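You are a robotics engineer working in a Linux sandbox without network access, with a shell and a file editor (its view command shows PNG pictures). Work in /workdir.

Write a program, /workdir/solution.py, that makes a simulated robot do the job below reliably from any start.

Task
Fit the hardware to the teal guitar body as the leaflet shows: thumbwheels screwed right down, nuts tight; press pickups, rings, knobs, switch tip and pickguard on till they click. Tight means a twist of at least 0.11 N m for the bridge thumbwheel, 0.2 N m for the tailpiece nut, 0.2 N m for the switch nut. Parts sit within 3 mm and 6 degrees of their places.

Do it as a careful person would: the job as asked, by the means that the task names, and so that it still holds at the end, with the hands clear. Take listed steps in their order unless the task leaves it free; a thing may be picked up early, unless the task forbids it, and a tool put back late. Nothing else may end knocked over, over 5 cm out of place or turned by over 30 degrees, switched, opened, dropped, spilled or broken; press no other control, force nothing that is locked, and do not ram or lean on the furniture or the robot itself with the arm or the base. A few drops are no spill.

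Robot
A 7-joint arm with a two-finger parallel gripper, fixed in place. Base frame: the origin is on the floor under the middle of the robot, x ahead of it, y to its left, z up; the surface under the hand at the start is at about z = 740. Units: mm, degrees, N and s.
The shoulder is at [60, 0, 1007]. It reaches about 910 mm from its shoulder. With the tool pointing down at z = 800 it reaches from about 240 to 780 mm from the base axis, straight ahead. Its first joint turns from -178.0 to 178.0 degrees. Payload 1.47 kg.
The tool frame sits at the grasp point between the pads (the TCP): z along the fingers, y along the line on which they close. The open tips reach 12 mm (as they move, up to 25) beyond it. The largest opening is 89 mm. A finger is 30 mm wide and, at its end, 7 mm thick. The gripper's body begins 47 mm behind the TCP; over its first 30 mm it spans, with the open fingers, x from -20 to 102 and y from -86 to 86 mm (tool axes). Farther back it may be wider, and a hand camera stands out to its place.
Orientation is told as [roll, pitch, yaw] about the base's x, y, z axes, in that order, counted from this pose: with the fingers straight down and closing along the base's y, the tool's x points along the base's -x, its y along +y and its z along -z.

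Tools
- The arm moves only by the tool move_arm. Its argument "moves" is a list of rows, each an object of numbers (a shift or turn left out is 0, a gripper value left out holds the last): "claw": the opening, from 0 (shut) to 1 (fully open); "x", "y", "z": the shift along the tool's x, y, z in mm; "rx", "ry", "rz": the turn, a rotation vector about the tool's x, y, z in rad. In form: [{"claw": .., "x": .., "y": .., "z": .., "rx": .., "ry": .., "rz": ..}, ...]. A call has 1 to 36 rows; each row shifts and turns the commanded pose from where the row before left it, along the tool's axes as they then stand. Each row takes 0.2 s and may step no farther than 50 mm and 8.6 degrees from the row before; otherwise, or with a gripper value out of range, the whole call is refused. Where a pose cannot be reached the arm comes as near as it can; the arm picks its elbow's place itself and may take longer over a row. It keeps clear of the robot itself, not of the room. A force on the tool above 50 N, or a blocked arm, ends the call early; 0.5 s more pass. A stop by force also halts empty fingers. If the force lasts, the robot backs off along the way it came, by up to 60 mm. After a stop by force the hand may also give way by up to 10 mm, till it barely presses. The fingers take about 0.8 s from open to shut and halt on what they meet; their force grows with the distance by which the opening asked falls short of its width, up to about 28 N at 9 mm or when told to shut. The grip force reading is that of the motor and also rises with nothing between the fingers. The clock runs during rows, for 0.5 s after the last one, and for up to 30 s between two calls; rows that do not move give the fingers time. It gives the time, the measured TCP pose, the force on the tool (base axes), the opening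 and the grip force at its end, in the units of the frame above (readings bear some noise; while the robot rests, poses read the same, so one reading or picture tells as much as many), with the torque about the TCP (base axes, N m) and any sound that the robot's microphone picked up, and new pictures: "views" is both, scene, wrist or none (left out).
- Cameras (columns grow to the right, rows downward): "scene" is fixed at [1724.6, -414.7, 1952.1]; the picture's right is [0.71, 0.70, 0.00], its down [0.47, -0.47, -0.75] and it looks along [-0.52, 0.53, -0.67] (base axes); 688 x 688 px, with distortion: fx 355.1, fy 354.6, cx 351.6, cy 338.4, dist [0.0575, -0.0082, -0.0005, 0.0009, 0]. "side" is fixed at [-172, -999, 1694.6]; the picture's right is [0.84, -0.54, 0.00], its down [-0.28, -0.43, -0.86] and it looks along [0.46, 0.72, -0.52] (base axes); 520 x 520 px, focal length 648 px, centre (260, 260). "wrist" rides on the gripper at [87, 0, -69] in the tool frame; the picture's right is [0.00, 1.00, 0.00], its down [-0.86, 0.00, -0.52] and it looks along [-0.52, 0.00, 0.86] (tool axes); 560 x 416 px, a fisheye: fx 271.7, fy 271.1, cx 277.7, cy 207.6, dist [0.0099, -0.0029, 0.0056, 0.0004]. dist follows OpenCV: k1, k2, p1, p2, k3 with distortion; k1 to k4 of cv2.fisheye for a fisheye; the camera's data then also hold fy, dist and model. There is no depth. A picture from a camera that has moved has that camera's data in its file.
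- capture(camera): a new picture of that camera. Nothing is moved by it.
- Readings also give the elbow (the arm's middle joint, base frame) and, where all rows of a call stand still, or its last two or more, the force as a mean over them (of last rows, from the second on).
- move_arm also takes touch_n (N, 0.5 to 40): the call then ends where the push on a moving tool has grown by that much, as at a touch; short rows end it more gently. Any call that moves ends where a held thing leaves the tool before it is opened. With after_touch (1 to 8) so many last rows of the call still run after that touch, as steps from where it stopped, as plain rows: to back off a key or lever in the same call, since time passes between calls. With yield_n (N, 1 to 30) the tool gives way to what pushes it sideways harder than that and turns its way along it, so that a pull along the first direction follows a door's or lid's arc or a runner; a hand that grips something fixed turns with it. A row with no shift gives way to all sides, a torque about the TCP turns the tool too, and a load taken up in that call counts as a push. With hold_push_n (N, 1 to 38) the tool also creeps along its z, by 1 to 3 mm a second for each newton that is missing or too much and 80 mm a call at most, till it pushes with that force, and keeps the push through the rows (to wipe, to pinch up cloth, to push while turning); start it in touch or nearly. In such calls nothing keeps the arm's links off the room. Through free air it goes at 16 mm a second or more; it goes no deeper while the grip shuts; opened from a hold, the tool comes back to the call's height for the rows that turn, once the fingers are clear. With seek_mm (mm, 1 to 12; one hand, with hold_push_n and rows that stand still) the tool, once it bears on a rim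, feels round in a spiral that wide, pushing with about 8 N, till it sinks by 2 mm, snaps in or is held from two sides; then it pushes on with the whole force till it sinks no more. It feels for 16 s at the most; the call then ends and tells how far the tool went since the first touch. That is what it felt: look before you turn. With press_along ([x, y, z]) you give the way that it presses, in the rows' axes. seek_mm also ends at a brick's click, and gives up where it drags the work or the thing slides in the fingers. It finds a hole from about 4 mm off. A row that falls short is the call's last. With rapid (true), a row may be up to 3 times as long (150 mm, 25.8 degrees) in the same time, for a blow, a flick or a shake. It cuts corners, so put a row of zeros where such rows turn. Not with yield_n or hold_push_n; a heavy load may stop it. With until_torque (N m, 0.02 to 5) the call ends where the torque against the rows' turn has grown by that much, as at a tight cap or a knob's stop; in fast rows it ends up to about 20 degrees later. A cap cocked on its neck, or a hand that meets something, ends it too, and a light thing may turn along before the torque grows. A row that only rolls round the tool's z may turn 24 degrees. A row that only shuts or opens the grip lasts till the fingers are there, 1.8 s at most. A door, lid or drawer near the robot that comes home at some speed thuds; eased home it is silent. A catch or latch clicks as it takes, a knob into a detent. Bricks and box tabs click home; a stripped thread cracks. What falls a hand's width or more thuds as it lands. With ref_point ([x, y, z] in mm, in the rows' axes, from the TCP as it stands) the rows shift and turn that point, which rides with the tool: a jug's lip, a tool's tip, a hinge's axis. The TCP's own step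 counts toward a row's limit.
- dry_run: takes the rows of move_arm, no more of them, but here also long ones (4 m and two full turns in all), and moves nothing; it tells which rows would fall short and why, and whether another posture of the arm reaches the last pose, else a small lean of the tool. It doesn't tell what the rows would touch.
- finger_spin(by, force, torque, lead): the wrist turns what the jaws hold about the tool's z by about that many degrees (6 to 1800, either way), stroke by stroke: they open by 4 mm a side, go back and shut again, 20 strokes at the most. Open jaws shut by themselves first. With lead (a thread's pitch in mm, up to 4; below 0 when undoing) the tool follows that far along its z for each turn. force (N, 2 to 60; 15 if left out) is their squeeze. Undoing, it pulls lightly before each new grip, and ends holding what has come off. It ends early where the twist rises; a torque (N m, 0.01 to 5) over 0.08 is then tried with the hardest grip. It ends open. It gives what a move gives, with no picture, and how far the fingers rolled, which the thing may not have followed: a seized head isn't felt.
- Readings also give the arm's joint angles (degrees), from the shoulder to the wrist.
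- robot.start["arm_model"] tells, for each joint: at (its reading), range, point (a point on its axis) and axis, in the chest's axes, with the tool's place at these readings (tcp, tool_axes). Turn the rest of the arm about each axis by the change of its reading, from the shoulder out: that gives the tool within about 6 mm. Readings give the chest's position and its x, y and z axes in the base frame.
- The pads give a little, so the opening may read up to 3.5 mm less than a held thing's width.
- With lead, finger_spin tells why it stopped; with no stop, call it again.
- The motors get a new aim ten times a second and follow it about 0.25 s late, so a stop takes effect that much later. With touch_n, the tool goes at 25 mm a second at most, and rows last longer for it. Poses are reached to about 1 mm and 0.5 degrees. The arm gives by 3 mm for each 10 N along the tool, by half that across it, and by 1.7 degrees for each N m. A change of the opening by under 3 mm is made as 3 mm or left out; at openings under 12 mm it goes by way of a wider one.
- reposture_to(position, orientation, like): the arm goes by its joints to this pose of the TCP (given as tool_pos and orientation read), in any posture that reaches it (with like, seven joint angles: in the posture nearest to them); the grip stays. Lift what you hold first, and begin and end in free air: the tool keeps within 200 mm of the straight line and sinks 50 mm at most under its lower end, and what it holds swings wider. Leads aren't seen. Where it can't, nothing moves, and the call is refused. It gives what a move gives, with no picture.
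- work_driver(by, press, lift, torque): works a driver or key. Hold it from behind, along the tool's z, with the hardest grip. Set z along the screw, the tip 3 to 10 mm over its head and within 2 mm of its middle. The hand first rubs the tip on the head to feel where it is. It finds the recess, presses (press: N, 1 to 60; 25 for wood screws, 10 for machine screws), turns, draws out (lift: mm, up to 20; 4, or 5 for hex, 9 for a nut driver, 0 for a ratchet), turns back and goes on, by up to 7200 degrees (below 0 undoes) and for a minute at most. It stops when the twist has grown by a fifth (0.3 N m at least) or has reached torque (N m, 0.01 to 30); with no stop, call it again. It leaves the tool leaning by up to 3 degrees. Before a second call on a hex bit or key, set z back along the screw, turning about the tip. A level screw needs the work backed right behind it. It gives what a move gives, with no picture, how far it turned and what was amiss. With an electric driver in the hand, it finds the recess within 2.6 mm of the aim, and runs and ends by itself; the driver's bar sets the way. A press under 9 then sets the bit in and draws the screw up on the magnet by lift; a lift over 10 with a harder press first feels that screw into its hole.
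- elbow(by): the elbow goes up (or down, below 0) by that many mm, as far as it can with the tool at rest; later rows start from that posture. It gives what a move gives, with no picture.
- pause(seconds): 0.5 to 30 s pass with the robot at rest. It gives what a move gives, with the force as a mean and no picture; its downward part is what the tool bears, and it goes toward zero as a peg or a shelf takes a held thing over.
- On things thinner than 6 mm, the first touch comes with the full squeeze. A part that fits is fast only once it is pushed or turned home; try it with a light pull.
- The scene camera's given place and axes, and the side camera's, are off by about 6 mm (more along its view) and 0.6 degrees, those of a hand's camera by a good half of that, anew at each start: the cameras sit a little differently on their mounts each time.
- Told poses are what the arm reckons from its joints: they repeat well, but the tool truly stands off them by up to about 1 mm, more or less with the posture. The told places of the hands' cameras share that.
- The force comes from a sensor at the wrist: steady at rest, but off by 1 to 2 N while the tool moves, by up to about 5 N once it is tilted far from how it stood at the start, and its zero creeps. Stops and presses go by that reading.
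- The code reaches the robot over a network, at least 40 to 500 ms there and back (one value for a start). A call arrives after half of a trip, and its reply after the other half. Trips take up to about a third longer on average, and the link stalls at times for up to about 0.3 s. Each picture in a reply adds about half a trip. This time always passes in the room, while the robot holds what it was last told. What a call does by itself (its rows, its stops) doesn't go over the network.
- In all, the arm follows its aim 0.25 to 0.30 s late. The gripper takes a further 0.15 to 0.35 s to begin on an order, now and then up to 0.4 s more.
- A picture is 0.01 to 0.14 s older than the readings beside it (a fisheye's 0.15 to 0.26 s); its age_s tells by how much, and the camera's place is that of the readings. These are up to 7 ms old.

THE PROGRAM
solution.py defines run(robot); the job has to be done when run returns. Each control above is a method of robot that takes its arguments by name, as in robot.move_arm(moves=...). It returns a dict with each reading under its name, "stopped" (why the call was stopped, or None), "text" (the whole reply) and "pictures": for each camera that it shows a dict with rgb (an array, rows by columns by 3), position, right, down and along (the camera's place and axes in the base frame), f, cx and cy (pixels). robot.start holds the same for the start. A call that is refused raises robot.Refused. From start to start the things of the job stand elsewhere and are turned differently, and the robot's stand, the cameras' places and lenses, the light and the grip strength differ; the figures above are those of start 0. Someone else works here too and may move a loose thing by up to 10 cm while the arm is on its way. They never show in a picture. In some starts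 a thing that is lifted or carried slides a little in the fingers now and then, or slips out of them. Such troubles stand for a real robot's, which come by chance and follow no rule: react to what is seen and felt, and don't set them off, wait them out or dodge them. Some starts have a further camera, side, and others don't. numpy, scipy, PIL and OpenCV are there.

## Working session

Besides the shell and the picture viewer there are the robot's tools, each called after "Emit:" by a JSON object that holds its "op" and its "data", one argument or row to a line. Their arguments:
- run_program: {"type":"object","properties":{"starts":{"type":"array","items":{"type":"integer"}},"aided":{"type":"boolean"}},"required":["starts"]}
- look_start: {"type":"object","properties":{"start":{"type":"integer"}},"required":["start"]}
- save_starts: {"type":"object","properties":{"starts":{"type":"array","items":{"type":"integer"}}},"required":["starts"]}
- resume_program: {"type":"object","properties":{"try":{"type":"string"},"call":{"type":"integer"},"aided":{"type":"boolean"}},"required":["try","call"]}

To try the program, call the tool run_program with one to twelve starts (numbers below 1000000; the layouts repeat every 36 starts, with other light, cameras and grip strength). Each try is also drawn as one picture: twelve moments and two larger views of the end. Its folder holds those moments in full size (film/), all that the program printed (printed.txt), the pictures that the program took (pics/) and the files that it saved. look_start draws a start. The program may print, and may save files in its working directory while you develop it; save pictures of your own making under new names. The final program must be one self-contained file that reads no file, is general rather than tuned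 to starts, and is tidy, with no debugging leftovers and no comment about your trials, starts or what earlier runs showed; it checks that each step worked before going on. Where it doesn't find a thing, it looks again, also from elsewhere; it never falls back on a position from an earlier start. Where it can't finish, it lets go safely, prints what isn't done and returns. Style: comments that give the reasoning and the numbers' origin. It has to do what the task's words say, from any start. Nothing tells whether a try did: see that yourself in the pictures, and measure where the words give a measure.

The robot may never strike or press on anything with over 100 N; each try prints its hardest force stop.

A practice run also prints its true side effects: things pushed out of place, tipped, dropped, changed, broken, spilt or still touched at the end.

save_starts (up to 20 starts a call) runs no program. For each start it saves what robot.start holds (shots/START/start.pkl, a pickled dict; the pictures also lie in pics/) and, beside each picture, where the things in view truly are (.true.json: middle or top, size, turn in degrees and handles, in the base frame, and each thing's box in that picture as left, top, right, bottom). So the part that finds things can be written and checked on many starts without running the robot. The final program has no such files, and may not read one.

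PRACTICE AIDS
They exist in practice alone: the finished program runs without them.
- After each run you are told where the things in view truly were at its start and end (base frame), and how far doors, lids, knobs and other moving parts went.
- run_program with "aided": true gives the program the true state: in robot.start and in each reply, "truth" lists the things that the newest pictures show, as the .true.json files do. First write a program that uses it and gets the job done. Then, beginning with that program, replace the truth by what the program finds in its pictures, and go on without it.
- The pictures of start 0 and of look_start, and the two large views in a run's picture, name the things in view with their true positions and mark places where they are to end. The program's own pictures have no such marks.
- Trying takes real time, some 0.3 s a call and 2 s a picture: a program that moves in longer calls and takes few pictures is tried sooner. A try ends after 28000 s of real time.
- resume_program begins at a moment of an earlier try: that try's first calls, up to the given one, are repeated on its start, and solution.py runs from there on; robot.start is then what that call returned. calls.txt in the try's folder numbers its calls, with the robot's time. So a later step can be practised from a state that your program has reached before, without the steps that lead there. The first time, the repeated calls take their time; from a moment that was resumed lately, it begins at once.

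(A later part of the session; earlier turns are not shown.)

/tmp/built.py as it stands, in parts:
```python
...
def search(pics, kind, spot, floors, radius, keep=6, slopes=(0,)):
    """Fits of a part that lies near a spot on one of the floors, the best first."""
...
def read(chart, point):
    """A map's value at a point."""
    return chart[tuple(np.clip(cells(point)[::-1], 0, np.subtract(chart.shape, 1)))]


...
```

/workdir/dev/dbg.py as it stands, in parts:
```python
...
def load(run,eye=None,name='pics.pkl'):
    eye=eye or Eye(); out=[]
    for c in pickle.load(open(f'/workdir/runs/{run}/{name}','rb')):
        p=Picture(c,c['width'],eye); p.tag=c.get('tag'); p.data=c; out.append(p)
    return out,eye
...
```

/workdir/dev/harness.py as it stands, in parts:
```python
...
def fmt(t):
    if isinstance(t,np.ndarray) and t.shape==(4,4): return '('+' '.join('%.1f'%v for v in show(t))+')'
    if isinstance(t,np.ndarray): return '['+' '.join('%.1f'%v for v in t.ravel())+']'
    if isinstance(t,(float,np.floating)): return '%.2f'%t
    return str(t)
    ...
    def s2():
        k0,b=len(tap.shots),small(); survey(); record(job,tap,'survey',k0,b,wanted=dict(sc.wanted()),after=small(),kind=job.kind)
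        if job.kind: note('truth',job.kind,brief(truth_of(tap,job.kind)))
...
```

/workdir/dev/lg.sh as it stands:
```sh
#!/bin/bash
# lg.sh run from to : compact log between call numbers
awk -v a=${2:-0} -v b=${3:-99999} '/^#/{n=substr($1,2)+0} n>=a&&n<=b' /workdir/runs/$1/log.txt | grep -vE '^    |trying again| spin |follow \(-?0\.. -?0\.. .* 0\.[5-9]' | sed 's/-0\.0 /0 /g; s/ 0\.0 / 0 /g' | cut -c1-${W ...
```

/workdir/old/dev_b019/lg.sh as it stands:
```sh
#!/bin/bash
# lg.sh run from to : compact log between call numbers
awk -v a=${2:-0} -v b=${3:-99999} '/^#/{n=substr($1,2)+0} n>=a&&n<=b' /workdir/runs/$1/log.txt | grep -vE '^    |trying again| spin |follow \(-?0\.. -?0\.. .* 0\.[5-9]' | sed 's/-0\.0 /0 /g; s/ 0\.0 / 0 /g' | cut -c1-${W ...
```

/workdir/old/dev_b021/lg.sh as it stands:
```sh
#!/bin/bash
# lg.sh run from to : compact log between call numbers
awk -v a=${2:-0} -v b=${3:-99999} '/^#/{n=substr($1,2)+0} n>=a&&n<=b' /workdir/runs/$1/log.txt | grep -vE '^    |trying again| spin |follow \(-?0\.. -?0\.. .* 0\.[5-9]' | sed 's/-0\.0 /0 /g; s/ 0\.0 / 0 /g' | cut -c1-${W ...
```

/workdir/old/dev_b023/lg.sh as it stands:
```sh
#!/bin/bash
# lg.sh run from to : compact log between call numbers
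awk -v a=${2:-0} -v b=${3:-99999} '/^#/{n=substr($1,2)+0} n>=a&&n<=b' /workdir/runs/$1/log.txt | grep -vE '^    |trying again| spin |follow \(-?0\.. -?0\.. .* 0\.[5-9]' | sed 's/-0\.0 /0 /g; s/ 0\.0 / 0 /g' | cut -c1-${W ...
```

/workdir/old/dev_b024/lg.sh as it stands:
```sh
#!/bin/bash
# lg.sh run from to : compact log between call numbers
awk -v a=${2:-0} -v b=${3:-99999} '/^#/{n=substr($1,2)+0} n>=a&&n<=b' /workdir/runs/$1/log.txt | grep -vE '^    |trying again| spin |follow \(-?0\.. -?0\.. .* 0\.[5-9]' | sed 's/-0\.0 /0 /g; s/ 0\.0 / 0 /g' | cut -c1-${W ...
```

```bash
cd /workdir; W=220 dev/lg.sh 024_start553 220 316; grep -E '^#(2[5-9][0-9]|30[0-9]|31[0-5]) ' runs/024_start553/all.txt | cut -c1-190 | tail -42; cat runs/024_start553/calls.txt | sed -n '295,300p;312,316p' | cut -c1-300
```

```text
#220 t575 inspect bridge (0 -0.8 1.0 -1.2 -0.4 -0.4) 0.58 0.72
#220 t575 ===== tailpiece nut real 1286 cpu 73 MB 286
#228 t586 close tailpiece nut (640.4 265.0 748.0 0 -1.2 -51.8) 0.71 0.92 known 0.70 0.91
#228 t586 plan tailpiece nut 0.57 10.19 8 (640.3 265.1 775.8 180.0 0 38.2) (621.6 49.1 829.1 -179.7 0 89.9)
#234 t598 still (-0.5 -0.5 0.3 -1.7 -0.2 -0.0) 0.69
#238 t605 down 0.44 9.96 [-0.3 0.2 -0.2]
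#239 t607 gripped 24.70
#245 t616 hand tailpiece nut (0.2 0.1 0 0 0 -0.0) 0.51 (0.1 1.5 1.2 4.8 0 -0.0) 0.59 TRUTH [0.5 0.2 0.3] 0
#245 t616 follow (-0.8 -1.7 0 0.0 0 -0.5) 0.51
#250 t624 touch (-41.2 123.3 16.8 0.3 0.2 -0.4) [1.0 0.3 -0.6]
#256 t699 finger_spin p=[621.6 48.5 827.8] F=[0.4 0.8 -0.6] w=37.7 fingers rolled: 1170.0 | strokes: 7
#260 t765 finger_spin p=[621.4 48.1 828.1] F=[0.2 0.4 0.0] w=37.7 fingers rolled: 900.0 | strokes: 6
#264 t796 finger_spin p=[623.3 47.7 832.5] F=[0.5 0.2 -0.2] w=0.0 fingers rolled: 109.0 | strokes: 2
#265 t798 TROUBLE the tailpiece nut isn't between the fingers
#273 t809 inspect tailpiece nut (0.3 0.1 0.5 -1.0 -3.3 -0.1) 0.60 0.86
#281 t826 finger_spin p=[620.7 48.6 832.0] F=[0.0 0.3 0.6] w=0.0 fingers rolled: 0 | strokes: 0
#282 t828 TROUBLE the tailpiece nut isn't between the fingers
#290 t840 inspect tailpiece nut (0.3 0 0.6 -0.4 3.7 -0.3) 0.62 0.87
#297 t856 finger_spin p=[620.7 48.3 832.0] F=[0.3 0.4 0.6] w=0.0 fingers rolled: 0 | strokes: 0
#298 t858 TROUBLE the tailpiece nut isn't between the fingers
#306 t870 inspect tailpiece nut (0.7 0 0.5 -0.5 -4.7 -0.1) 0.60 0.84
#314 t887 finger_spin p=[620.7 48.3 832.2] F=[0.5 -0.2 0.3] w=0.0 fingers rolled: 0 | strokes: 0
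#315 t889 TROUBLE the tailpiece nut isn't between the fingers
#265 t798 move_arm n=4  p=[624.2 47.0 832.8] o=[-0.1 -0.2 123.5] F=[0.7 0.5 -0.4] w=32.9 
#266 t800 move_arm n=5  p=[623.9 46.8 857.7] o=[-0.1 -0.2 123.5] F=[0.4 0.1 -0.6] w=32.9 
#267 t802 reposture_to n=0  p=[620.9 48.9 895.1] o=[0.0 0.1 65.0] F=[0.5 0.6 -0.3] w=32.9 
#268 t804 move_arm n=3  p=[621.0 48.7 895.0] o=[0.0 0.1 65.0] F=[0.5 0.3 0.1] w=32.9 
#270 t806 move_arm n=8  p=[621.2 47.9 895.0] o=[0.1 0.1 -175.1] F=[0.5 0.5 -0.3] w=32.9 
#272 t809 move_arm n=8  p=[620.8 48.3 894.9] o=[0.2 0.1 -55.2] F=[0.0 0.6 -0.2] w=32.9 
#274 t812 move_arm n=4  p=[620.9 48.3 895.1] o=[0.2 0.0 -55.2] F=[0.2 0.7 0.0] w=32.9 
#275 t815 reposture_to n=0  p=[621.2 48.7 859.4] o=[-0.1 -0.2 -175.0] F=[0.3 0.2 -0.4] w=32.9 
#276 t816 move_arm n=3  p=[620.6 47.7 854.2] o=[-0.1 -0.2 -174.9] F=[0.4 0.1 -0.1] w=32.9 
#277 t820 move_arm n=15 touch_n=3.0 p=[620.4 49.2 829.6] o=[-0.1 -0.2 -174.9] F=[0.7 0.4 -0.3] w=32.9 
#278 t821 move_arm n=3  p=[620.4 49.2 829.7] o=[-0.1 -0.2 -175.4] F=[0.7 0.5 -0.5] w=32.9 
#279 t823 move_arm n=3  p=[620.9 48.0 828.9] o=[-0.1 -0.2 -174.9] F=[0.3 0.4 -0.2] w=32.9 
#280 t824 move_arm n=3  p=[621.3 48.8 829.9] o=[-0.1 -0.2 -174.9] F=[0.5 0.3 -0.3] w=32.9 
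#281 t826 finger_spin n=0 by=1800 force=15 torque=0.27 lead=0.1 p=[620.7 48.6 832.0] o=[-0.1 -0.3 -174.9] F=[0.0 0.3 0.6] w=0.0 the grip shut on nothing
#282 t828 move_arm n=4  p=[620.7 48.6 832.0] o=[-0.1 -0.3 -174.9] F=[0.5 0.0 -0.2] w=32.9 
#283 t830 move_arm n=5  p=[620.7 48.9 857.1] o=[-0.1 -0.3 -174.9] F=[0.7 0.7 -0.7] w=32.9 
#284 t833 reposture_to n=0  p=[620.4 48.2 895.4] o=[-0.1 -0.1 64.9] F=[0.1 0.3 -0.6] w=32.9 
#285 t835 move_arm n=3  p=[620.4 48.3 895.2] o=[0.0 -0.1 65.0] F=[0.1 0.3 -0.7] w=32.9 
#287 t838 move_arm n=8  p=[620.9 48.1 895.3] o=[0.1 0.0 -175.1] F=[0.4 0.3 -0.6] w=32.9 
#289 t840 move_arm n=8  p=[621.3 48.3 895.2] o=[0.2 0.0 -55.0] F=[0.4 0.0 -0.4] w=32.9 
#291 t843 move_arm n=4  p=[621.2 48.4 895.3] o=[0.2 -0.1 -55.1] F=[0.5 0.0 -0.7] w=32.9 
#292 t846 reposture_to n=0  p=[620.8 48.2 860.1] o=[-0.1 -0.4 -175.3] F=[-0.1 0.0 -0.1] w=32.9 
#293 t847 move_arm n=3  p=[620.5 48.2 853.6] o=[-0.1 -0.4 -174.7] F=[0.3 0.2 -0.3] w=32.9 
#294 t851 move_arm n=15 touch_n=3.0 p=[620.4 48.5 829.1] o=[-0.1 -0.4 -174.7] F=[0.6 0.1 -0.4] w=32.9 
#295 t852 move_arm n=3  p=[620.8 48.7 829.3] o=[-0.2 0.4 -175.2] F=[0.4 0.2 -0.7] w=32.9 
#296 t854 move_arm n=3  p=[620.7 48.6 829.4] o=[-0.1 -0.4 -175.2] F=[0.4 0.1 -0.6] w=32.9 
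#297 t856 finger_spin n=0 by=1800 force=15 torque=0.27 lead=0.1 p=[620.7 48.3 832.0] o=[-0.1 -0.4 -175.2] F=[0.3 0.4 0.6] w=0.0 the grip shut on nothing
#298 t858 move_arm n=4  p=[620.8 48.4 832.0] o=[-0.1 -0.4 -175.2] F=[0.5 0.3 -0.8] w=32.9 
#299 t860 move_arm n=5  p=[620.5 48.7 857.0] o=[-0.1 -0.4 -175.2] F=[0.7 0.1 -1.0] w=32.9 
#300 t863 reposture_to n=0  p=[620.8 48.3 895.7] o=[-0.1 0.0 64.8] F=[0.8 0.1 -0.1] w=32.9 
#301 t864 move_arm n=3  p=[620.8 48.5 895.6] o=[-0.1 0.0 64.9] F=[0.7 -0.1 -0.1] w=32.9 
#303 t867 move_arm n=8  p=[620.8 48.7 895.1] o=[0.1 0.1 -175.2] F=[0.4 0.2 -0.3] w=32.9 
#305 t870 move_arm n=8  p=[620.9 48.5 895.1] o=[0.2 0.1 -55.0] F=[0.6 0.1 -0.5] w=32.9 
#307 t872 move_arm n=4  p=[620.9 48.5 895.2] o=[0.2 0.0 -55.1] F=[0.8 0.0 -0.6] w=32.9 
#308 t875 reposture_to n=0  p=[620.4 48.4 859.5] o=[-0.3 -0.2 -175.3] F=[0.4 0.1 -0.6] w=32.9 
#309 t877 move_arm n=3  p=[621.1 48.6 854.6] o=[0.1 -0.5 -174.7] F=[0.4 0.2 -0.6] w=32.9 
#310 t880 move_arm n=15 touch_n=3.0 p=[620.9 48.0 829.9] o=[-0.3 -0.2 -174.7] F=[0.2 0.3 -0.5] w=32.9 
#311 t882 move_arm n=3  p=[620.9 48.0 830.0] o=[-0.3 -0.2 -175.2] F=[0.4 0.0 -0.5] w=32.9 
#312 t883 move_arm n=3  p=[620.5 49.2 828.9] o=[-0.3 -0.2 -175.2] F=[0.6 0.2 -0.7] w=32.9 
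#313 t885 move_arm n=3  p=[620.9 47.9 830.0] o=[0.4 -0.1 -175.2] F=[0.1 0.1 -1.2] w=32.9 
#314 t887 finger_spin n=0 by=1800 force=15 torque=0.27 lead=0.1 p=[620.7 48.3 832.2] o=[0.4 -0.2 -174.7] F=[0.5 -0.2 0.3] w=0.0 the grip shut on nothing
#315 t889 move_arm n=4  p=[620.7 48.3 832.2] o=[0.4 -0.2 -174.7] F=[0.7 -0.2 -0.4] w=32.9 
295 852.3 s move_arm
296 853.7 s move_arm
297 855.7 s finger_spin
298 857.9 s move_arm
299 859.6 s move_arm
300 862.9 s reposture_to
312 883.2 s move_arm
313 884.6 s move_arm
314 886.7 s finger_spin
315 888.8 s move_arm
316 890.5 s move_arm
```

```bash
cd /workdir; for r in runs/024_start55[2-9] runs/024_start56*; do echo $r; grep finger_spin $r/all.txt | awk '{print $1,$8,$9,$10,$11,$(NF-0)}' | head -0; grep finger_spin $r/all.txt | sed 's/ o=.* w=/ w=/; s/finger_spin n=0 by=1800 force=15 //' | cut -c1-120 | head -9; done 2>&1 | head -60
```

```text
runs/024_start552
#88 t226 torque=0.18 lead=0.1 p=[576.4 98.1 809.6] w=52.8 
#92 t264 torque=0.18 lead=0.1 p=[576.6 98.5 809.4] w=33.6 the twist at the wrist rose to the torque asked for
#158 t433 torque=0.18 lead=0.1 p=[650.7 98.5 810.2] w=32.3 
#162 t471 torque=0.18 lead=0.1 p=[650.9 98.3 812.1] w=32.8 the twist at the wrist rose to the torque asked for
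#283 t727 torque=0.27 lead=0.1 p=[571.9 148.0 828.5] w=37.6 
#287 t792 torque=0.27 lead=0.1 p=[572.1 147.9 828.4] w=37.6 
#291 t840 torque=0.27 lead=0.1 p=[574.0 146.5 832.9] w=36.8 the twist at the wrist rose to the torque asked for
#353 t1006 torque=0.27 lead=0.1 p=[654.5 148.2 828.1] w=37.6 
#357 t1073 torque=0.27 lead=0.1 p=[654.3 148.3 828.0] w=37.6 
runs/024_start553
#89 t231 torque=0.18 lead=0.1 p=[626.3 -1.4 810.0] w=32.4 
#93 t269 torque=0.18 lead=0.1 p=[626.5 -1.3 812.7] w=32.4 the twist at the wrist rose to the torque asked for
#132 t394 torque=0.18 lead=0.1 p=[699.8 -0.8 809.7] w=32.9 
#136 t433 torque=0.18 lead=0.1 p=[699.2 -0.4 812.4] w=34.1 the twist at the wrist rose to the torque asked for
#256 t699 torque=0.27 lead=0.1 p=[621.6 48.5 827.8] w=37.7 
#260 t765 torque=0.27 lead=0.1 p=[621.4 48.1 828.1] w=37.7 
#264 t796 torque=0.27 lead=0.1 p=[623.3 47.7 832.5] w=0.0 the grip shut on nothing
#281 t826 torque=0.27 lead=0.1 p=[620.7 48.6 832.0] w=0.0 the grip shut on nothing
#297 t856 torque=0.27 lead=0.1 p=[620.7 48.3 832.0] w=0.0 the grip shut on nothing
runs/024_start554
#88 t211 torque=0.18 lead=0.1 p=[614.0 37.5 810.4] w=32.4 
#92 t248 torque=0.18 lead=0.1 p=[614.7 37.9 811.4] w=32.8 the twist at the wrist rose to the torque asked for
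#131 t367 torque=0.18 lead=0.1 p=[688.3 43.6 809.7] w=32.4 
#135 t405 torque=0.18 lead=0.1 p=[687.3 43.8 811.6] w=32.8 the twist at the wrist rose to the torque asked for
#253 t644 torque=0.27 lead=0.1 p=[606.2 87.1 828.5] w=37.4 
#257 t710 torque=0.27 lead=0.1 p=[606.8 87.6 828.1] w=37.4 
#261 t715 torque=0.27 lead=0.1 p=[607.7 88.0 832.7] w=0.0 the grip shut on nothing
#276 t740 torque=0.27 lead=0.1 p=[606.9 88.0 833.7] w=0.0 the grip shut on nothing
#293 t814 torque=0.27 lead=0.1 p=[606.1 87.7 828.6] w=37.4 the twist at the wrist rose to the torque asked for
runs/024_start555
#409 t708 torque=0.18 lead=0.1 p=[623.6 63.0 816.9] w=32.4 
#413 t775 torque=0.18 lead=0.1 p=[624.2 63.7 816.8] w=32.4 
#417 t839 torque=0.18 lead=0.1 p=[623.9 63.5 815.7] w=32.8 
#421 t903 torque=0.18 lead=0.1 p=[624.4 63.2 817.5] w=32.8 
#425 t967 torque=0.14700000000000002 lead=0.1 p=[624.2 62.8 816.6] w=32.8 
#429 t1031 torque=0.12 lead=0.1 p=[624.5 63.0 817.1] w=32.8 
runs/024_start556
#88 t246 torque=0.18 lead=0.1 p=[626.7 -0.9 809.7] w=32.6 
#92 t285 torque=0.18 lead=0.1 p=[626.9 -1.3 812.1] w=32.6 the twist at the wrist rose to the torque asked for
#131 t435 torque=0.18 lead=0.1 p=[700.7 -1.1 808.8] w=32.6 
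#135 t474 torque=0.18 lead=0.1 p=[700.8 -2.0 811.4] w=32.9 the twist at the wrist rose to the torque asked for
#363 t1002 torque=0.27 lead=0.1 p=[622.3 48.6 827.7] w=37.7 
#367 t1069 torque=0.27 lead=0.1 p=[622.6 48.4 827.7] w=37.7 
#371 t1107 torque=0.27 lead=0.1 p=[622.4 48.3 827.9] w=37.7 the twist at the wrist rose to the torque asked for
#410 t1245 torque=0.27 lead=0.1 p=[704.0 49.0 827.6] w=37.7 
#412 t1311 torque=0.27 lead=0.1 p=[704.2 48.4 827.3] w=37.7 
runs/024_start557
#158 t353 torque=0.18 lead=0.1 p=[570.2 53.8 809.4] w=32.4 
#162 t392 torque=0.18 lead=0.1 p=[569.8 54.1 812.8] w=32.9 the twist at the wrist rose to the torque asked for
#272 t638 torque=0.18 lead=0.1 p=[643.3 51.1 810.4] w=32.4 
#276 t678 torque=0.18 lead=0.1 p=[644.0 50.9 811.4] w=32.9 the twist at the wrist rose to the torque asked for
#398 t962 torque=0.27 lead=0.1 p=[567.3 103.8 828.8] w=37.5 
#402 t1028 torque=0.27 lead=0.1 p=[567.7 103.3 828.2] w=37.5 
#406 t1056 torque=0.27 lead=0.1 p=[567.6 104.5 828.6] w=36.8 the twist at the wrist rose to the torque asked for
#443 t1182 torque=0.27 lead=0.1 p=[649.6 100.3 827.3] w=38.0 
#447 t1248 torque=0.27 lead=0.1 p=[649.4 100.5 827.3] w=37.5 
runs/024_start558
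#87 t215 torque=0.18 lead=0.1 p=[577.0 148.1 813.0] w=32.9 
#91 t254 torque=0.18 lead=0.1 p=[577.2 148.1 812.3] w=32.9 the twist at the wrist rose to the torque asked for
```

```bash
cd /workdir; cat > /tmp/a.py <<'E'
import glob,re,collections
for f in sorted(glob.glob('/workdir/runs/0[12]*/all.txt')):
    L=open(f).read().split('\n'); log=open(f.replace('all.txt','log.txt')).read(); out=[]
    for i,l in enumerate(L):
        if 'finger_spin' in l:
            P=lambda s:[float(v) for v in re.search(r'p=\[(.*?)\]',s)[1].split()]
            a,b=P(L[i-1]),P(l)
            if a[2]<822: continue
            n=l.split()[0]; m=re.search(re.escape(n)+r' t\d+ finger_spin.*?rolled: (\S+)',log)
            st='T' if 'asked for' in l else 'X' if 'nothing' in l else ''
            out.append(f"{a[2]-800:.1f}>{b[2]-800:.1f}/{float(m[1]) if m else -1:.0f}{st}")
    if out and f.split('/')[-2][:3]>='018': print(f.split('/')[-2][:3],f.split('/')[-2][-3:],' '.join(out[:12]))
E
python /tmp/a.py
```

```text
019 432 28.8>29.4/857 29.2>28.6/1090 28.6>29.2/1090 28.9>29.3/1090 27.8>29.7/876 28.6>29.7/1090
019 433 28.9>28.0/1180 28.0>27.9/900 27.9>28.4/108T 28.7>28.0/1080 28.0>28.5/900 28.5>28.6/381T
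019 435 29.3>28.4/1160 28.4>28.2/900 28.2>28.8/102T 28.6>28.4/1060 28.4>28.9/900 28.9>29.3/444T
019 439 28.6>28.4/1190 28.4>28.5/900 28.5>28.7/124T 29.0>28.9/1070 28.9>28.2/900 28.2>28.7/189T
019 440 29.2>28.2/1170 28.2>27.9/900 27.9>28.5/143T
021 497 25.3>25.4/890
024 552 28.6>28.5/1160 29.6>28.4/910 28.5>32.9/105T 28.6>28.1/1070 28.9>28.0/900 29.1>29.9/206T
024 553 29.1>27.8/1170 29.4>28.1/900 29.2>32.5/109X 29.9>32.0/0X 29.4>32.0/0X 30.0>32.2/0X 29.3>32.2/0X 29.1>32.0/15X 29.1>32.3/0X 29.7>32.2/0X 29.4>31.8/0X 30.1>32.1/0X
024 554 29.3>28.5/1180 28.7>28.1/890 30.0>32.7/0X 29.4>33.7/0X 28.7>28.6/311T 28.3>27.8/1070 29.1>27.9/900 29.5>32.3/182X 29.0>29.4/225T
024 556 28.9>27.7/1170 28.7>27.7/900 28.0>27.9/98T 28.4>27.6/802 28.6>27.3/990 28.6>27.9/289T
024 557 29.3>28.8/1170 29.7>28.2/900 29.2>28.6/84T 28.4>27.3/1070 28.0>27.3/900 28.3>28.4/206T
024 558 28.9>28.7/1160 28.7>28.5/900 28.4>28.2/145T 28.9>27.9/1210 29.0>29.0/930 28.9>33.1/49T
024 559 28.8>28.0/1170 29.2>27.6/900 28.2>28.3/84T 28.5>27.4/1070 28.5>27.3/900 29.4>28.6/189T
024 560 28.8>28.1/1170 29.7>28.1/900 29.1>28.9/133T 28.3>27.5/1070 28.1>27.7/900 28.7>32.7/363T
024 561 28.9>28.9/810 29.0>29.1/900 29.1>29.4/400T 28.8>28.8/692 29.0>29.0/920 28.8>29.1/471T
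024 562 28.7>30.0/1170 29.0>28.4/900 28.1>28.3/362T 28.3>27.9/1070 28.5>28.0/900 27.7>28.6/362T
024 563 29.0>27.8/1160 29.7>27.8/900 28.9>28.6/301T 28.4>27.8/817 28.2>27.7/960 27.7>27.6/308T
```

```bash
cd /workdir; W=200 dev/lg.sh 024_start555 0 620 | cut -c1-190 | head -120
```

```text
#10 t12 body (658.3 -10.1 784.0 0.3 0.3 -2.4) 0.71 (92.9 2.8 -81.3 -31.1 0.3 89.9)
#10 t12 ===== thumbwheel real 40 cpu 10 MB 155
#52 t69 survey 
#52 t69 truth thumbwheel [535, 377, 752] tilt 0; [535, 315, 752] tilt 0
#59 t107 close thumbwheel (535.8 377.0 748.3 -0.4 -0.7 4.7) 0.77 0.96 known 0.77 0.96
#59 t107 plan thumbwheel 0.83 7.28 8 (535.7 377.0 774.1 180.0 0 94.7) (624.6 63.9 816.6 -179.7 -0.3 87.6)
#65 t120 still (-0.4 0 0.2 -1.8 -0.2 -0.0) 0.67
#69 t126 down 0.68 7.43 [-0.2 -0.4 -0.0]
#70 t128 move_arm p=[534.4 377.1 779.9] F=[-0.6 -0.4 1.4] w=0.0 stopped in row 3: the held thing left the tool
#70 t128 gripped 0.00
#71 t130 TROUBLE the fingers didn't close on the thumbwheel's sides
#81 t142 close thumbwheel (548.9 379.4 758.4 66.2 1.6 -51.6) 0.27 0.15 known 0.25 0.01
#81 t142   MISMATCH [561, 380, 752] tilt 0 None
#90 t153 close thumbwheel (535.7 315.2 748.4 -1.4 -0.4 158.3) 0.76 0.95 known 0.75 0.92
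#90 t153 plan thumbwheel 0.81 7.44 8 (535.7 315.1 774.1 -180.0 0 -111.7) (624.6 63.9 816.5 -179.7 -0.3 87.6)
#96 t167 still (0.4 0 0.1 -0.6 0.6 0.0) 0.69
#100 t173 down 0.87 6.90 [-0.4 -0.5 0.1]
#101 t175 gripped 0.00
#102 t177 TROUBLE the fingers didn't close on the thumbwheel's sides
#112 t189 close thumbwheel (533.3 316.0 748.5 -0.1 0.3 159.2) 0.75 0.94 known 0.75 0.94
#112 t189 plan thumbwheel 0.80 7.51 8 (533.3 316.0 774.1 180.0 0 -110.8) (624.6 63.9 816.4 -179.7 -0.3 87.6)
#118 t202 still (0.1 -0.1 0.1 -0.5 0.5 -0.0) 0.66
#122 t209 down 0.55 7.03 [-0.2 -0.3 0.2]
#123 t211 gripped 0.00
#124 t213 TROUBLE the fingers didn't close on the thumbwheel's sides
#168 t268 survey 
#168 t268 truth thumbwheel [561, 380, 752] tilt 0; [546, 311, 752] tilt 0
#176 t287 close thumbwheel (561.4 380.5 748.4 0.5 -1.0 51.1) 0.79 0.97 known 0.78 0.95
#176 t287 plan thumbwheel 0.82 7.38 8 (561.3 380.4 774.1 -180.0 0 141.1) (624.6 64.0 816.5 -179.7 -0.3 87.6)
#182 t297 still (-0.2 0 0 -1.5 -0.1 -0.0) 0.70
#186 t303 down 1.01 6.98 [-0.1 -0.5 0.1]
#187 t305 gripped 0.00
#188 t307 TROUBLE the fingers didn't close on the thumbwheel's sides
#232 t363 survey 
#232 t363 truth thumbwheel [551, 368, 752] tilt 0; [546, 311, 752] tilt 0
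#240 t377 close thumbwheel (546.3 311.0 748.7 -1.1 -0.3 158.9) 0.74 0.94 known 0.73 0.94
#240 t377 plan thumbwheel 0.79 7.67 8 (546.3 310.9 774.1 180.0 0 -111.1) (624.7 64.2 816.2 -179.7 -0.3 87.6)
#246 t387 still (0.2 0.1 0 -0.2 0.4 0.0) 0.72
#250 t393 down 0.46 7.90 [0.0 -0.2 0.1]
#251 t395 gripped 22.00
#257 t406 hand thumbwheel (-0.3 2.0 -0.2 0 0 0.0) 0.42 (-0.1 3.1 -0.2 5.8 0 -0.0) 0.68 TRUTH [-0.9 1.9 -0.8] 0
#260 t411 touch (-36.7 73.0 24.2 -0.2 -0.1 0.2) [-0.3 -0.1 0.4]
#261 t415 move_arm p=[621.8 57.6 834.8] F=[-0.3 -0.3 0.1] w=0.0 the tool went since the first touch: [-2.9, -5.6, -3.4] | stopped in row 3: the held thing left the tool
#261 t415 TROUBLE the part slipped out of the fingers
#270 t425 inspect thumbwheel (0.4 0.2 9.2 0.6 -0.7 -0.1) 0.30 0.36
#312 t478 survey 
#312 t478 truth thumbwheel [551, 368, 752] tilt 0; [612, 32, 788] tilt 180
#319 t499 close thumbwheel (612.3 32.0 784.6 -0.7 0 -102.0) 0.69 0.89 known 0.68 0.87
#319 t499   MISMATCH [612, 32, 788] tilt 180 (array([612.,  32., 789.]), 1)
#319 t499 plan thumbwheel 0.79 7.60 8 (612.3 32.0 810.1 180.0 0 -12.0) (624.5 64.1 816.2 -179.7 -0.2 87.7)
#324 t508 still (0.3 -0.3 0.1 -0.4 -0.1 0.0) 0.67
#328 t514 down 0.44 7.53 [-0.1 -0.2 -0.1]
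#329 t516 gripped 22.00
#330 t518 move_arm p=[611.3 32.3 839.7] F=[-0.1 -0.2 -0.4] w=0.0 stopped in row 4: the held thing left the tool
#330 t518 TROUBLE the part slipped out of the fingers
#373 t571 survey 
#373 t571 truth thumbwheel [551, 368, 752] tilt 0; [612, 36, 788] tilt 180
#380 t592 close thumbwheel (612.6 36.2 784.6 -1.1 -0.6 55.1) 0.68 0.86 known 0.67 0.84
#380 t592   MISMATCH [612, 36, 788] tilt 180 (array([612.,  36., 789.]), 1)
#380 t592 plan thumbwheel 0.79 7.63 8 (612.5 36.2 810.1 -180.0 0 -154.9) (624.5 64.1 816.1 179.9 -0.4 147.7)
#385 t604 still (0.5 -0.1 0.2 -0.9 -1.0 0.0) 0.69
#389 t610 down 0.90 8.06 [0.1 -0.1 0.1]
#390 t612 gripped 22.00
#396 t624 hand thumbwheel (-1.7 0.7 -0.2 0 0 0.0) 0.46 (0.5 -0.3 -3.3 -1.3 -2.3 0.0) 0.53 TRUTH [-2.7 0.8 -1.2] 179
#402 t632 touch (-38.1 73.8 23.8 0 -0.1 -0.1) [-0.3 -0.3 0.3]
#403 t637 move_arm p=[624.3 63.5 816.9] F=[-0.4 -0.1 0.6] w=22.0 the tool went since the first touch: [-0.7, -0.1, -20.5] | stopped in row 3: it sank and bears again, or is held from two sid
#403 t637 seek (-38.3 73.3 3.3 -0.1 0 -0.1) [-1.3 -0.2 3.1]
#409 t708 finger_spin p=[623.6 63.0 816.9] F=[0.1 -0.3 0.2] w=32.4 fingers rolled: 1030.0 | strokes: 6
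#413 t775 finger_spin p=[624.2 63.7 816.8] F=[0.2 -0.4 0.3] w=32.4 fingers rolled: 740.0 | strokes: 5
#417 t839 finger_spin p=[623.9 63.5 815.7] F=[0.1 -0.3 0.2] w=32.8 fingers rolled: 900.0 | strokes: 6
#421 t903 finger_spin p=[624.4 63.2 817.5] F=[0.0 -0.3 0.2] w=32.8 fingers rolled: 900.0 | strokes: 6
#425 t967 finger_spin p=[624.2 62.8 816.6] F=[0.3 -0.2 0.3] w=32.8 fingers rolled: 900.0 | strokes: 6
#429 t1031 finger_spin p=[624.5 63.0 817.1] F=[0.7 -0.2 0.6] w=32.8 fingers rolled: 900.0 | strokes: 6
#432 t1035 TROUBLE the thumbwheel doesn't get tight
#476 t1090 survey 
#476 t1090 truth thumbwheel [551, 368, 752] tilt 0; [624, 63, 791] tilt 180
#483 t1101 close thumbwheel (624.4 62.9 787.7 0.3 1.8 102.9) 0.60 0.91 known 0.60 0.87
#483 t1101 plan thumbwheel 5.02 3.93 8 (630.5 52.0 813.8 179.7 18.4 -61.9) (396.0 35.7 764.2 -180.0 -70.0 -90.0)
#488 t1121 still (0.2 0.2 0 2.4 -1.1 -0.0) 0.68
#494 t1131 down 1.11 5.78 [0.2 -0.4 0.7]
#495 t1133 gripped 4.40
#496 t1135 TROUBLE the fingers didn't close on the thumbwheel's sides
#540 t1191 survey 
#540 t1191 truth thumbwheel [551, 368, 752] tilt 0; [624, 63, 791] tilt 180
#548 t1226 close thumbwheel (804.8 -69.1 802.2 66.5 -0.6 93.1) 0.29 0.67 known 0.30 0.31
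#548 t1226   MISMATCH [624, 63, 791] tilt 180 None
#556 t1237 close thumbwheel (551.9 368.7 748.5 -1.1 -0.8 54.2) 0.73 0.96 known 0.73 0.95
#556 t1237 plan thumbwheel 0.89 7.00 8 (551.8 368.7 774.6 180.0 0 144.2) (396.0 10.0 766.1 180.0 0 90.0)
#562 t1251 still (-0.3 0.1 0 -1.4 0.5 -0.0) 0.71
#566 t1257 down 0.69 7.64 [0.6 -0.2 0.5]
#567 t1259 move_arm p=[551.2 368.9 779.7] F=[-0.1 -0.6 2.2] w=0.0 stopped in row 2: the held thing left the tool
#567 t1259 gripped 0.00
#568 t1261 TROUBLE the fingers didn't close on the thumbwheel's sides
#612 t1317 survey 
#612 t1317 truth thumbwheel [542, 356, 752] tilt 0; [624, 63, 791] tilt 180
#620 t1356 close thumbwheel (542.8 356.1 748.3 -0.6 1.2 156.8) 0.77 0.96 known 0.77 0.97
#620 t1356 plan thumbwheel 0.89 7.00 8 (542.7 356.1 774.4 180.0 0 -113.2) (396.0 10.0 766.1 180.0 0 90.0)
```

```bash
cd /workdir; cat > /tmp/a.py <<'E'
from harness import *
import glob,json,re
for d in sorted(glob.glob('/workdir/runs/02[34]_*')):
    st=sorted(glob.glob(d+'/state*.pkl')); s=pickle.load(open(st[0],'rb')); s2=pickle.load(open(st[-1],'rb'))
    print(d[-3:],'mount',fmt(s['mount']),'off',np.mean(s['offsets'],0)[:3],np.std(s['offsets'],0)[:3],np.degrees(np.mean(s2['offsets'],0)[3:]))
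print(open('/workdir/runs/024_start555/pics/002_wrist.json').read()[:700] if os.path.exists('/workdir/runs/024_start555/pics/002_wrist.json') else os.listdir('/workdir/runs/024_start555/pics')[:5])
E
cd dev; python - < /tmp/a.py; head -12 ../runs/024_start555/all.txt | cut -c1-170;  grep -E '^#6[5-9] |^#70 ' ../runs/024_start555/all.txt | cut -c1-170
```

```text
540 mount (88.8 -0.2 -70.2 -31.1 -0.4 90.0) off [0.22 0.5  0.01] [0.07 0.19 0.08] [0.07 0.03 0.03]
541 mount (87.1 3.0 -67.6 -31.2 -0.0 90.0) off [0.14 0.61 0.1 ] [0.04 0.12 0.08] [-0.03 -0.04  0.01]
542 mount (86.4 -1.5 -67.7 -31.6 0.3 90.0) off [-0.63  0.31  0.03] [0.16 0.27 0.26] [0.04 0.04 0.05]
543 mount (85.1 -1.3 -69.2 -31.1 -0.1 90.1) off [ 0.37 -0.02 -0.03] [0.12 0.15 0.14] [-0.03 -0.02 -0.05]
544 mount (88.3 -0.7 -68.6 -31.2 0.4 90.0) off [0.15 0.52 0.13] [0.12 0.09 0.14] [ 0.05 -0.06  0.02]
545 mount (86.7 1.2 -66.9 -31.2 0.4 90.0) off [ 0.58 -0.15 -0.04] [0.25 0.12 0.05] [ 0.01 -0.08  0.07]
546 mount (87.3 0.0 -72.0 -31.7 -0.4 90.0) off [ 0.   -0.66  0.01] [0.23 0.11 0.14] [-0.05  0.01 -0.02]
547 mount (84.8 -1.7 -63.2 -31.3 -0.1 90.0) off [ 0.49 -0.24 -0.12] [0.08 0.14 0.15] [-0.07  0.   -0.03]
548 mount (87.7 -0.5 -67.7 -31.4 0.1 90.0) off [ 0.36  0.17 -0.06] [0.07 0.29 0.24] [ 0.05  0.08 -0.03]
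549 mount (89.3 1.4 -70.6 -31.2 -0.1 90.0) off [ 0.07 -0.45 -0.08] [0.14 0.13 0.23] [ 0.03 -0.01 -0.05]
550 mount (85.1 -0.7 -67.4 -31.0 -0.1 90.0) off [ 0.43 -0.15  0.04] [0.06 0.12 0.08] [ 0.04 -0.02  0.03]
551 mount (90.0 4.3 -80.0 -31.4 -0.1 89.9) off [ 0.75  0.55 -1.7 ] [0.88 0.78 0.12] [ 0.11 -0.03  0.09]
552 mount (82.1 1.7 -64.5 -31.0 -0.1 90.0) off [ 0.38 -0.03  0.06] [0.11 0.22 0.22] [ 0.01  0.06 -0.  ]
553 mount (86.5 -3.4 -73.3 -31.2 0.2 90.1) off [-0.32 -0.22 -0.04] [0.21 0.15 0.12] [ 0.02 -0.01 -0.05]
554 mount (85.1 0.7 -69.8 -31.3 0.0 90.0) off [ 0.03  0.59 -0.15] [0.06 0.08 0.18] [0.09 0.13 0.05]
555 mount (92.9 2.8 -81.3 -31.1 0.3 89.9) off [ 1.13 -0.01 -4.04] [1.79 1.57 0.2 ] [ 0.08 -0.12  0.03]
556 mount (88.5 2.2 -64.6 -31.3 -0.2 89.9) off [-0.72 -0.28 -0.03] [0.1  0.12 0.16] [0.09 0.08 0.05]
557 mount (82.0 -1.7 -71.1 -31.3 -0.0 90.0) off [ 0.32  0.49 -0.01] [0.29 0.21 0.28] [ 0.08  0.04 -0.06]
558 mount (84.5 -1.2 -69.7 -31.5 0.0 90.0) off [-0.21 -0.46  0.01] [0.1  0.26 0.17] [ 0.03  0.02 -0.04]
559 mount (87.1 -2.1 -69.5 -31.5 0.1 90.0) off [0.03 0.38 0.08] [0.08 0.14 0.14] [0.04 0.06 0.03]
560 mount (84.4 3.5 -68.9 -31.4 -0.3 89.9) off [-0.52 -0.08  0.07] [0.19 0.18 0.12] [-0.   -0.01 -0.07]
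561 mount (89.4 0.5 -71.7 -30.9 0.1 90.0) off [ 0.53 -0.43 -0.02] [0.11 0.08 0.09] [-0.03 -0.11 -0.02]
562 mount (87.9 -1.5 -68.7 -31.1 0.4 90.0) off [-0.07  0.47 -0.13] [0.03 0.18 0.1 ] [-0.03  0.01 -0.06]
563 mount (90.5 -1.0 -74.7 -31.2 0.1 90.0) off [0.52 0.44 0.21] [0.16 0.08 0.19] [0.03 0.   0.02]
['024_wrist.json', '585_wrist.png', '1270_wrist.json', '421_wrist.json', '154_wrist.png']
#2 t4 reposture_to n=0  p=[617.8 14.0 911.9] o=[0.1 0.3 46.5] F=[0.0 -0.6 -0.2] w=88.8 
#3 t5 move_arm n=3  p=[617.7 13.9 912.7] o=[0.1 0.1 46.4] F=[-0.1 -0.4 -0.2] w=88.8 
#5 t7 move_arm n=6  p=[617.9 13.5 912.9] o=[0.1 0.2 136.3] F=[-0.2 -0.3 -0.2] w=88.8 
#7 t9 move_arm n=6  p=[617.7 14.2 912.9] o=[0.2 -0.1 -133.6] F=[-0.2 -0.1 -0.1] w=88.8 
#9 t12 move_arm n=6  p=[617.4 13.7 912.4] o=[-0.3 0.1 -43.7] F=[-0.2 -0.1 0.0] w=88.8 
#11 t20 reposture_to n=0  p=[427.2 -341.2 964.1] o=[0.1 0.2 -102.7] F=[-0.2 -0.6 -0.6] w=88.8 
#12 t22 move_arm n=3  p=[428.6 -340.0 963.9] o=[0.1 -0.2 -102.7] F=[-0.1 -0.2 -0.1] w=88.8 
#14 t24 move_arm n=8  p=[428.9 -340.3 963.8] o=[0.0 -0.2 137.5] F=[-0.3 -0.3 0.1] w=88.8 
#16 t27 move_arm n=8  p=[428.5 -340.5 964.1] o=[0.2 0.1 17.2] F=[-0.2 -0.2 0.1] w=88.8 
#18 t29 reposture_to n=0  p=[629.1 -340.2 964.1] o=[0.1 0.3 29.0] F=[0.1 -0.2 0.1] w=88.8 
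#19 t30 move_arm n=3  p=[628.9 -340.4 964.0] o=[0.1 0.1 29.0] F=[-0.2 -0.1 0.2] w=88.8 
#21 t33 move_arm n=8  p=[629.3 -339.9 964.0] o=[0.2 0.2 149.0] F=[-0.1 -0.3 0.1] w=88.8 
#66 t122 move_arm n=3  p=[535.0 377.0 803.2] o=[-0.4 0.0 -85.5] F=[-0.2 -0.3 0.2] w=29.6 
#67 t123 move_arm n=3  p=[534.8 377.9 803.1] o=[0.1 0.0 -85.5] F=[-0.2 -0.5 0.1] w=29.6 
#68 t124 move_arm n=3  p=[535.0 377.0 803.2] o=[-0.4 0.0 -85.5] F=[-0.2 -0.3 0.0] w=29.6 
#69 t126 move_arm n=8 touch_n=3.0 p=[534.3 377.0 777.9] o=[0.1 -0.1 -85.5] F=[-0.1 -0.4 -0.1] w=29.6 
#70 t128 move_arm n=4  p=[534.4 377.1 779.9] o=[0.1 -0.1 -85.5] F=[-0.6 -0.4 1.4] w=0.0 stopped in row 3: the held thing left the tool; the commande
```

```bash
cd /workdir; W=200 dev/lg.sh 024_start558 658 999 | cut -c1-200 | head -60; grep -E '^#6(6[5-9]|7[0-9]|8[0-9]) ' runs/024_start558/all.txt | cut -c1-170; ls shots | wc -l
```

```text
#658 t1582 ===== control plate real 3078 cpu 92 MB 284
#668 t1596 close control plate (717.9 414.3 755.7 -1.6 0.2 90.1) 0.72 0.95 known 0.72 0.95
#668 t1596 plan control plate 7.45 2.06 8 (714.1 406.4 779.1 -170.0 4.9 -89.0) (516.0 115.6 815.6 -170.1 4.8 -89.0)
#674 t1611 still (0.3 -0.2 0.2 -1.1 -0.3 -0.1) 0.80
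#681 t1621 down 0.25 3.60 [0.6 -0.9 -0.1]
#682 t1623 gripped 9.20
#683 t1626 TROUBLE the fingers didn't close on the control plate's sides
#694 t1640 close control plate (728.4 413.0 759.1 -1.4 -0.7 -94.8) 0.22 0.48 known 0.22 0.51
#694 t1640   MISMATCH [732, 417, 751] tilt 37 None
#737 t1691 survey 
#737 t1691 truth control plate [732, 417, 751] tilt 37
#745 t1726 close control plate (616.4 570.5 750.1 -3.4 -3.2 0.0) 0.43 0.74 known 0.24 0.56
#745 t1726   MISMATCH [732, 417, 751] tilt 37 (array([616., 571., 752.]), 5)
#745 t1726 plan control plate 5.66 1.79 8 (618.3 572.3 779.4 175.6 -38.1 2.5) (519.8 127.1 813.5 -179.8 -35.0 90.0)
#751 t1740 still (0.0 0.7 -0.4 0.2 2.1 0.2) 0.53
#758 t1750 down 0.56 3.00 [0.8 -1.3 0.0]
#759 t1753 gripped 2.20
#760 t1755 TROUBLE the fingers didn't close on the control plate's sides
#770 t1767 close control plate (626.7 564.3 748.5 1.8 -0.2 3.2) 0.31 0.55 known 0.29 0.61
#770 t1767   MISMATCH [732, 417, 751] tilt 37 None
#814 t1825 survey 
#814 t1825 truth control plate [732, 417, 751] tilt 37
#823 t1866 close control plate (791.2 188.6 761.6 5.3 -1.4 -92.1) 0.31 0.91 known 0.29 0.73
#823 t1866   MISMATCH [732, 417, 751] tilt 37 None
#833 t1880 close control plate (734.3 417.4 756.4 -7.0 -0.4 90.1) 0.37 0.55 known 0.30 0.65
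#833 t1880   MISMATCH [732, 417, 751] tilt 37 None
#877 t1936 survey 
#877 t1936 truth control plate [732, 417, 751] tilt 37
#886 t1977 close control plate (734.3 414.5 757.2 6.8 0.2 -90.0) 0.39 0.57 known 0.33 0.52
#886 t1977   MISMATCH [732, 417, 751] tilt 37 None
#930 t2034 survey 
#930 t2034 truth control plate [732, 417, 751] tilt 37
#939 t2079 close control plate (774.7 87.8 771.5 -8.5 -1.4 -90.1) 0.37 0.75 known 0.32 0.68
#939 t2079   MISMATCH [732, 417, 751] tilt 37 None
Stopped: no loose control plate is found.
Not fitted: control plate, switch nut, knob, knob, knob, switch tip, pickguard.
#942 t2085 ===== end real 3732 cpu 243 MB 293
#665 t1594 move_arm n=8  p=[682.6 391.8 852.6] o=[0.0 23.8 -148.1] F=[0.8 -1.1 0.0] w=45.9 
#667 t1596 move_arm n=8  p=[682.6 392.0 852.5] o=[-21.2 -11.7 94.0] F=[0.8 -0.8 0.0] w=45.9 
#669 t1603 move_arm n=4  p=[682.7 392.0 852.5] o=[-21.2 -11.7 94.1] F=[0.9 -0.7 -0.1] w=40.0 
#670 t1604 move_arm n=2  p=[682.2 391.6 903.4] o=[-21.1 -11.6 94.1] F=[0.2 -0.6 -0.7] w=40.0 
#671 t1606 reposture_to n=0  p=[693.3 394.6 899.9] o=[-10.1 -4.9 90.8] F=[0.5 -1.0 -0.6] w=40.0 
#672 t1607 move_arm n=3  p=[709.8 404.1 859.2] o=[-10.1 -4.8 91.4] F=[0.8 -0.9 -0.2] w=40.0 
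#673 t1611 move_arm n=14 touch_n=4 p=[709.5 405.0 803.0] o=[-10.1 -4.8 90.9] F=[0.8 -0.9 0.3] w=40.0 
#675 t1612 move_arm n=3  p=[709.5 405.0 803.0] o=[-10.1 -4.8 90.9] F=[0.7 -0.9 0.2] w=40.0 
#676 t1613 move_arm n=3  p=[710.9 404.9 804.0] o=[-9.7 -5.1 90.9] F=[0.5 -0.7 0.3] w=40.0 
#677 t1615 move_arm n=3  p=[709.5 404.6 803.3] o=[-10.2 -4.9 91.4] F=[0.9 -0.9 -0.1] w=40.0 
#678 t1617 move_arm n=7 touch_n=3.0 p=[714.0 407.0 779.1] o=[-10.2 -4.9 90.9] F=[0.6 -0.8 -0.1] w=40.0 
#679 t1618 move_arm n=5 touch_n=2 p=[714.5 406.2 776.4] o=[-10.0 -4.7 90.9] F=[0.9 -1.0 0.4] w=40.0 stopped in row 5: the force on the tool changed by as much a
#680 t1620 move_arm n=4 touch_n=2 p=[714.2 407.1 777.0] o=[-10.0 -4.8 90.9] F=[0.6 -0.6 -0.1] w=40.0 
#681 t1621 move_arm n=3  p=[714.0 407.0 777.1] o=[-10.0 -4.8 90.9] F=[0.7 -0.9 -0.2] w=40.0 
#682 t1623 move_arm n=4  p=[718.5 409.2 789.6] o=[-11.4 -4.9 91.1] F=[3.1 0.0 10.2] w=9.2 
#683 t1626 move_arm n=4  p=[718.6 409.5 789.5] o=[-11.4 -4.9 91.1] F=[0.8 -0.8 -0.1] w=40.0 
#684 t1628 move_arm n=5  p=[709.8 405.0 802.0] o=[-10.0 -4.9 91.0] F=[0.8 -1.0 -0.2] w=40.0 
#685 t1629 move_arm n=2  p=[709.8 404.5 863.7] o=[-10.0 -5.0 91.0] F=[1.1 -0.5 -0.6] w=40.0 
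#686 t1631 reposture_to n=0  p=[682.3 391.5 869.7] o=[-21.0 -11.9 94.3] F=[0.6 -0.9 -0.4] w=40.0 
#687 t1632 move_arm n=2  p=[681.8 393.3 864.3] o=[-21.3 -11.5 94.5] F=[1.0 -0.6 0.5] w=40.0 
#688 t1634 move_arm n=5 touch_n=4 p=[682.2 391.5 853.0] o=[-20.8 -11.8 94.3] F=[0.5 -0.8 -0.1] w=40.0 
#689 t1635 move_arm n=3  p=[682.1 391.5 853.0] o=[-20.8 -11.8 94.3] F=[0.5 -0.9 -0.1] w=40.0 
36
```

```bash
cd /workdir; cat dev/replay.py dev/evs.py | head -70; for r in runs/024_start5*; do echo $r $(grep -E 'plan control plate' $r/log.txt | head -1 | cut -d' ' -f6-14) '|' $(grep -A8 -E 'plan control plate' $r/log.txt | grep -E 'down|gripped' | head -2| cut -d' ' -f3-5); done
```

```text
"offline access to recorded surveys and close looks"
from harness import *
import json, glob
@functools.lru_cache(4)
def index(run):
    f=f'/workdir/runs/{run}/index.pkl'
    if os.path.exists(f): return pickle.load(open(f,'rb'))
    ix={}
    for j in sorted(glob.glob(f'/workdir/runs/{run}/pics/*_wrist.json'),key=lambda s:int(os.path.basename(s).split('_')[0])):
        d=json.load(open(j)); ix.setdefault(tuple(np.round(d['position'],1)),[]).append(j)
    pickle.dump(ix,open(f,'wb')); return ix
@functools.lru_cache(3)
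def recs(run):
    out=[]
    with open(f'/workdir/runs/{run}/rec.pkl','rb') as f:
        while True:
            try: out.append(pickle.load(f))
            except EOFError: return out
def num(j): return int(os.path.basename(j).split('_')[0])
def files(run,r):
    ix=index(run); c=[ix[tuple(np.round(p,1))] for p,w in r['shots']]
    sure=[num(x[0]) for x in c if len(x)==1]; ref=np.median(sure) if sure else r['n']
    return [min(x,key=lambda j:abs(num(j)-ref)) for x in c]
def pictures(run,r):
    eye=Eye(); eye.mount,eye.wood=r['before']['mount'],r['before']['wood']; out=[]
    for j,(p,w) in zip(files(run,r),r['shots']):
        d=json.load(open(j)); d['rgb']=cv2.imread(j[:-4]+'png')[...,::-1]; out.append(Picture(d,w,eye))
    return out
def crop(pic,point,mm=35,size=300,parts=()):
    c=pic.project(np.array(point,float)); r=mm*272/np.linalg.norm(pic.camera[:3,3]-point); k=size/(2*r)
    M=np.array([[k,0,size/2-k*c[0]],[0,k,size/2-k*c[1]]]); im=cv2.warpAffine(np.ascontiguousarray(pic.rgb[...,::-1]),M,(size,size),flags=cv2.INTER_CUBIC)
    for kind,T in parts:
        s=SHAPES[kind]; i=s.seen_from(apply(inv(T),pic.camera[:3,3]))
        for u in pic.project(apply(T,s.points[i])): cv2.circle(im,tuple(np.round(M@np.r_[u,1]).astype(int)),1,(0,0,255),-1)
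    return im
def label(im,t): cv2.putText(im,t,(3,14),0,0.45,(0,0,0),3); cv2.putText(im,t,(3,14),0,0.45,(255,255,255),1); return im
def sheet(ims,name,cols=4):
    ims=list(ims); ims+=[np.zeros_like(ims[0])]*(-len(ims)%cols)
    cv2.imwrite(f'/workdir/v/{name}.png',np.vstack([np.hstack(ims[i:i+cols]) for i in range(0,len(ims),cols)]))
def nearest(r,kind,point):
    ts=[t for t in r['truth'] if t['name']==NAMES.get(kind,kind)]
    return min(ts,key=lambda t:np.linalg.norm(np.array(t['centre'])-point),default=None)
RUNS=[os.path.basename(d) for d in sorted(glob.glob('/workdir/runs/021_*'))]
"which recorded surveys missed things or saw ghosts"
from replay import *
COUNTS=census(STEPS); KINDS={NAMES.get(k,k):k for k in SHAPES}
def check(r,after):
    B=after['B']; loose=[Part(*p) for p in after['loose']]
    known=[(p.kind,middle(p)) for p in loose]+[(k,apply(B@D,SHAPES[k].middle)) for k,D in after['fitted']]
    missed=[]; have=collections.Counter(p.kind for p in loose)
    for t in r['truth']:
        k=KINDS.get(t['name'])
        if k and t['centre'][2]>700 and not any(kk==k and np.linalg.norm(m-t['centre'])<10 for kk,m in known): missed.append((k,[round(v) for v in t['centre']],t.get('tilt')))
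    ghosts=[]
    for p in loose:
        ts=[t for t in r['truth'] if KINDS.get(t['name'])==p.kind]
        if len(ts)>=COUNTS.get(p.kind,1) and min(np.linalg.norm(middle(p)-t['centre']) for t in ts)>10: ghosts.append((p.kind,middle(p).round().astype(int).tolist(),round(angle(p.T[:3,2],Z)),round(float(p.quality),2),round(p.hue,2)))
    lack=dict(collections.Counter(r['wanted'])-have)
    return missed,ghosts,lack
if __name__=='__main__':
    tot=0
    for run in RUNS:
        seen=set()
        for r in recs(run):
            if r['what']!='survey': continue
            tot+=1
            missed,ghosts,lack=check(r,r['after'])
            new=[]
            for tag,xs in (('miss',missed),('ghost',ghosts)):
                for x in xs:
runs/024_start552 2.88 6.32 8 (719.0 362.7 778.2 180.0 -15.0 89.9) | down 0.84 6.87 gripped 32.00
runs/024_start553 |
runs/024_start554 7.58 2.47 8 (776.4 306.8 780.8 169.7 -14.8 94.8) | down 0.45 3.07 gripped 32.00
runs/024_start555 |
runs/024_start556 3.11 3.82 8 (766.9 264.0 783.0 -180.0 -25.0 89.7) | down 1.36 3.34 gripped 31.80
runs/024_start557 2.08 5.63 8 (717.9 313.2 778.8 -180.0 -5.0 90.0) | down 0.52 6.09 gripped 32.00
runs/024_start558 7.45 2.06 8 (714.1 406.4 779.1 -170.0 4.9 -89.0) | down 0.25 3.60 gripped 9.20
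runs/024_start559 3.69 4.75 8 (767.2 262.9 781.4 180.0 -30.0 90.1) | down 0.51 4.74 gripped 32.10
runs/024_start560 2.04 4.12 8 (717.1 314.0 781.0 -180.0 5.0 -90.3) | down 0.40 3.96 gripped 32.00
runs/024_start561 3.65 4.70 8 (768.7 262.7 782.3 -180.0 -30.0 90.3) | down 0.88 3.89 gripped 31.90
runs/024_start562 2.02 4.17 8 (715.7 313.4 780.9 180.0 5.0 -90.1) | down 0.70 4.34 gripped 31.90
runs/024_start563 6.56 3.51 4 (766.4 358.5 780.9 173.5 -39.8 94.6) | down 0.44 4.52 gripped 31.90
```

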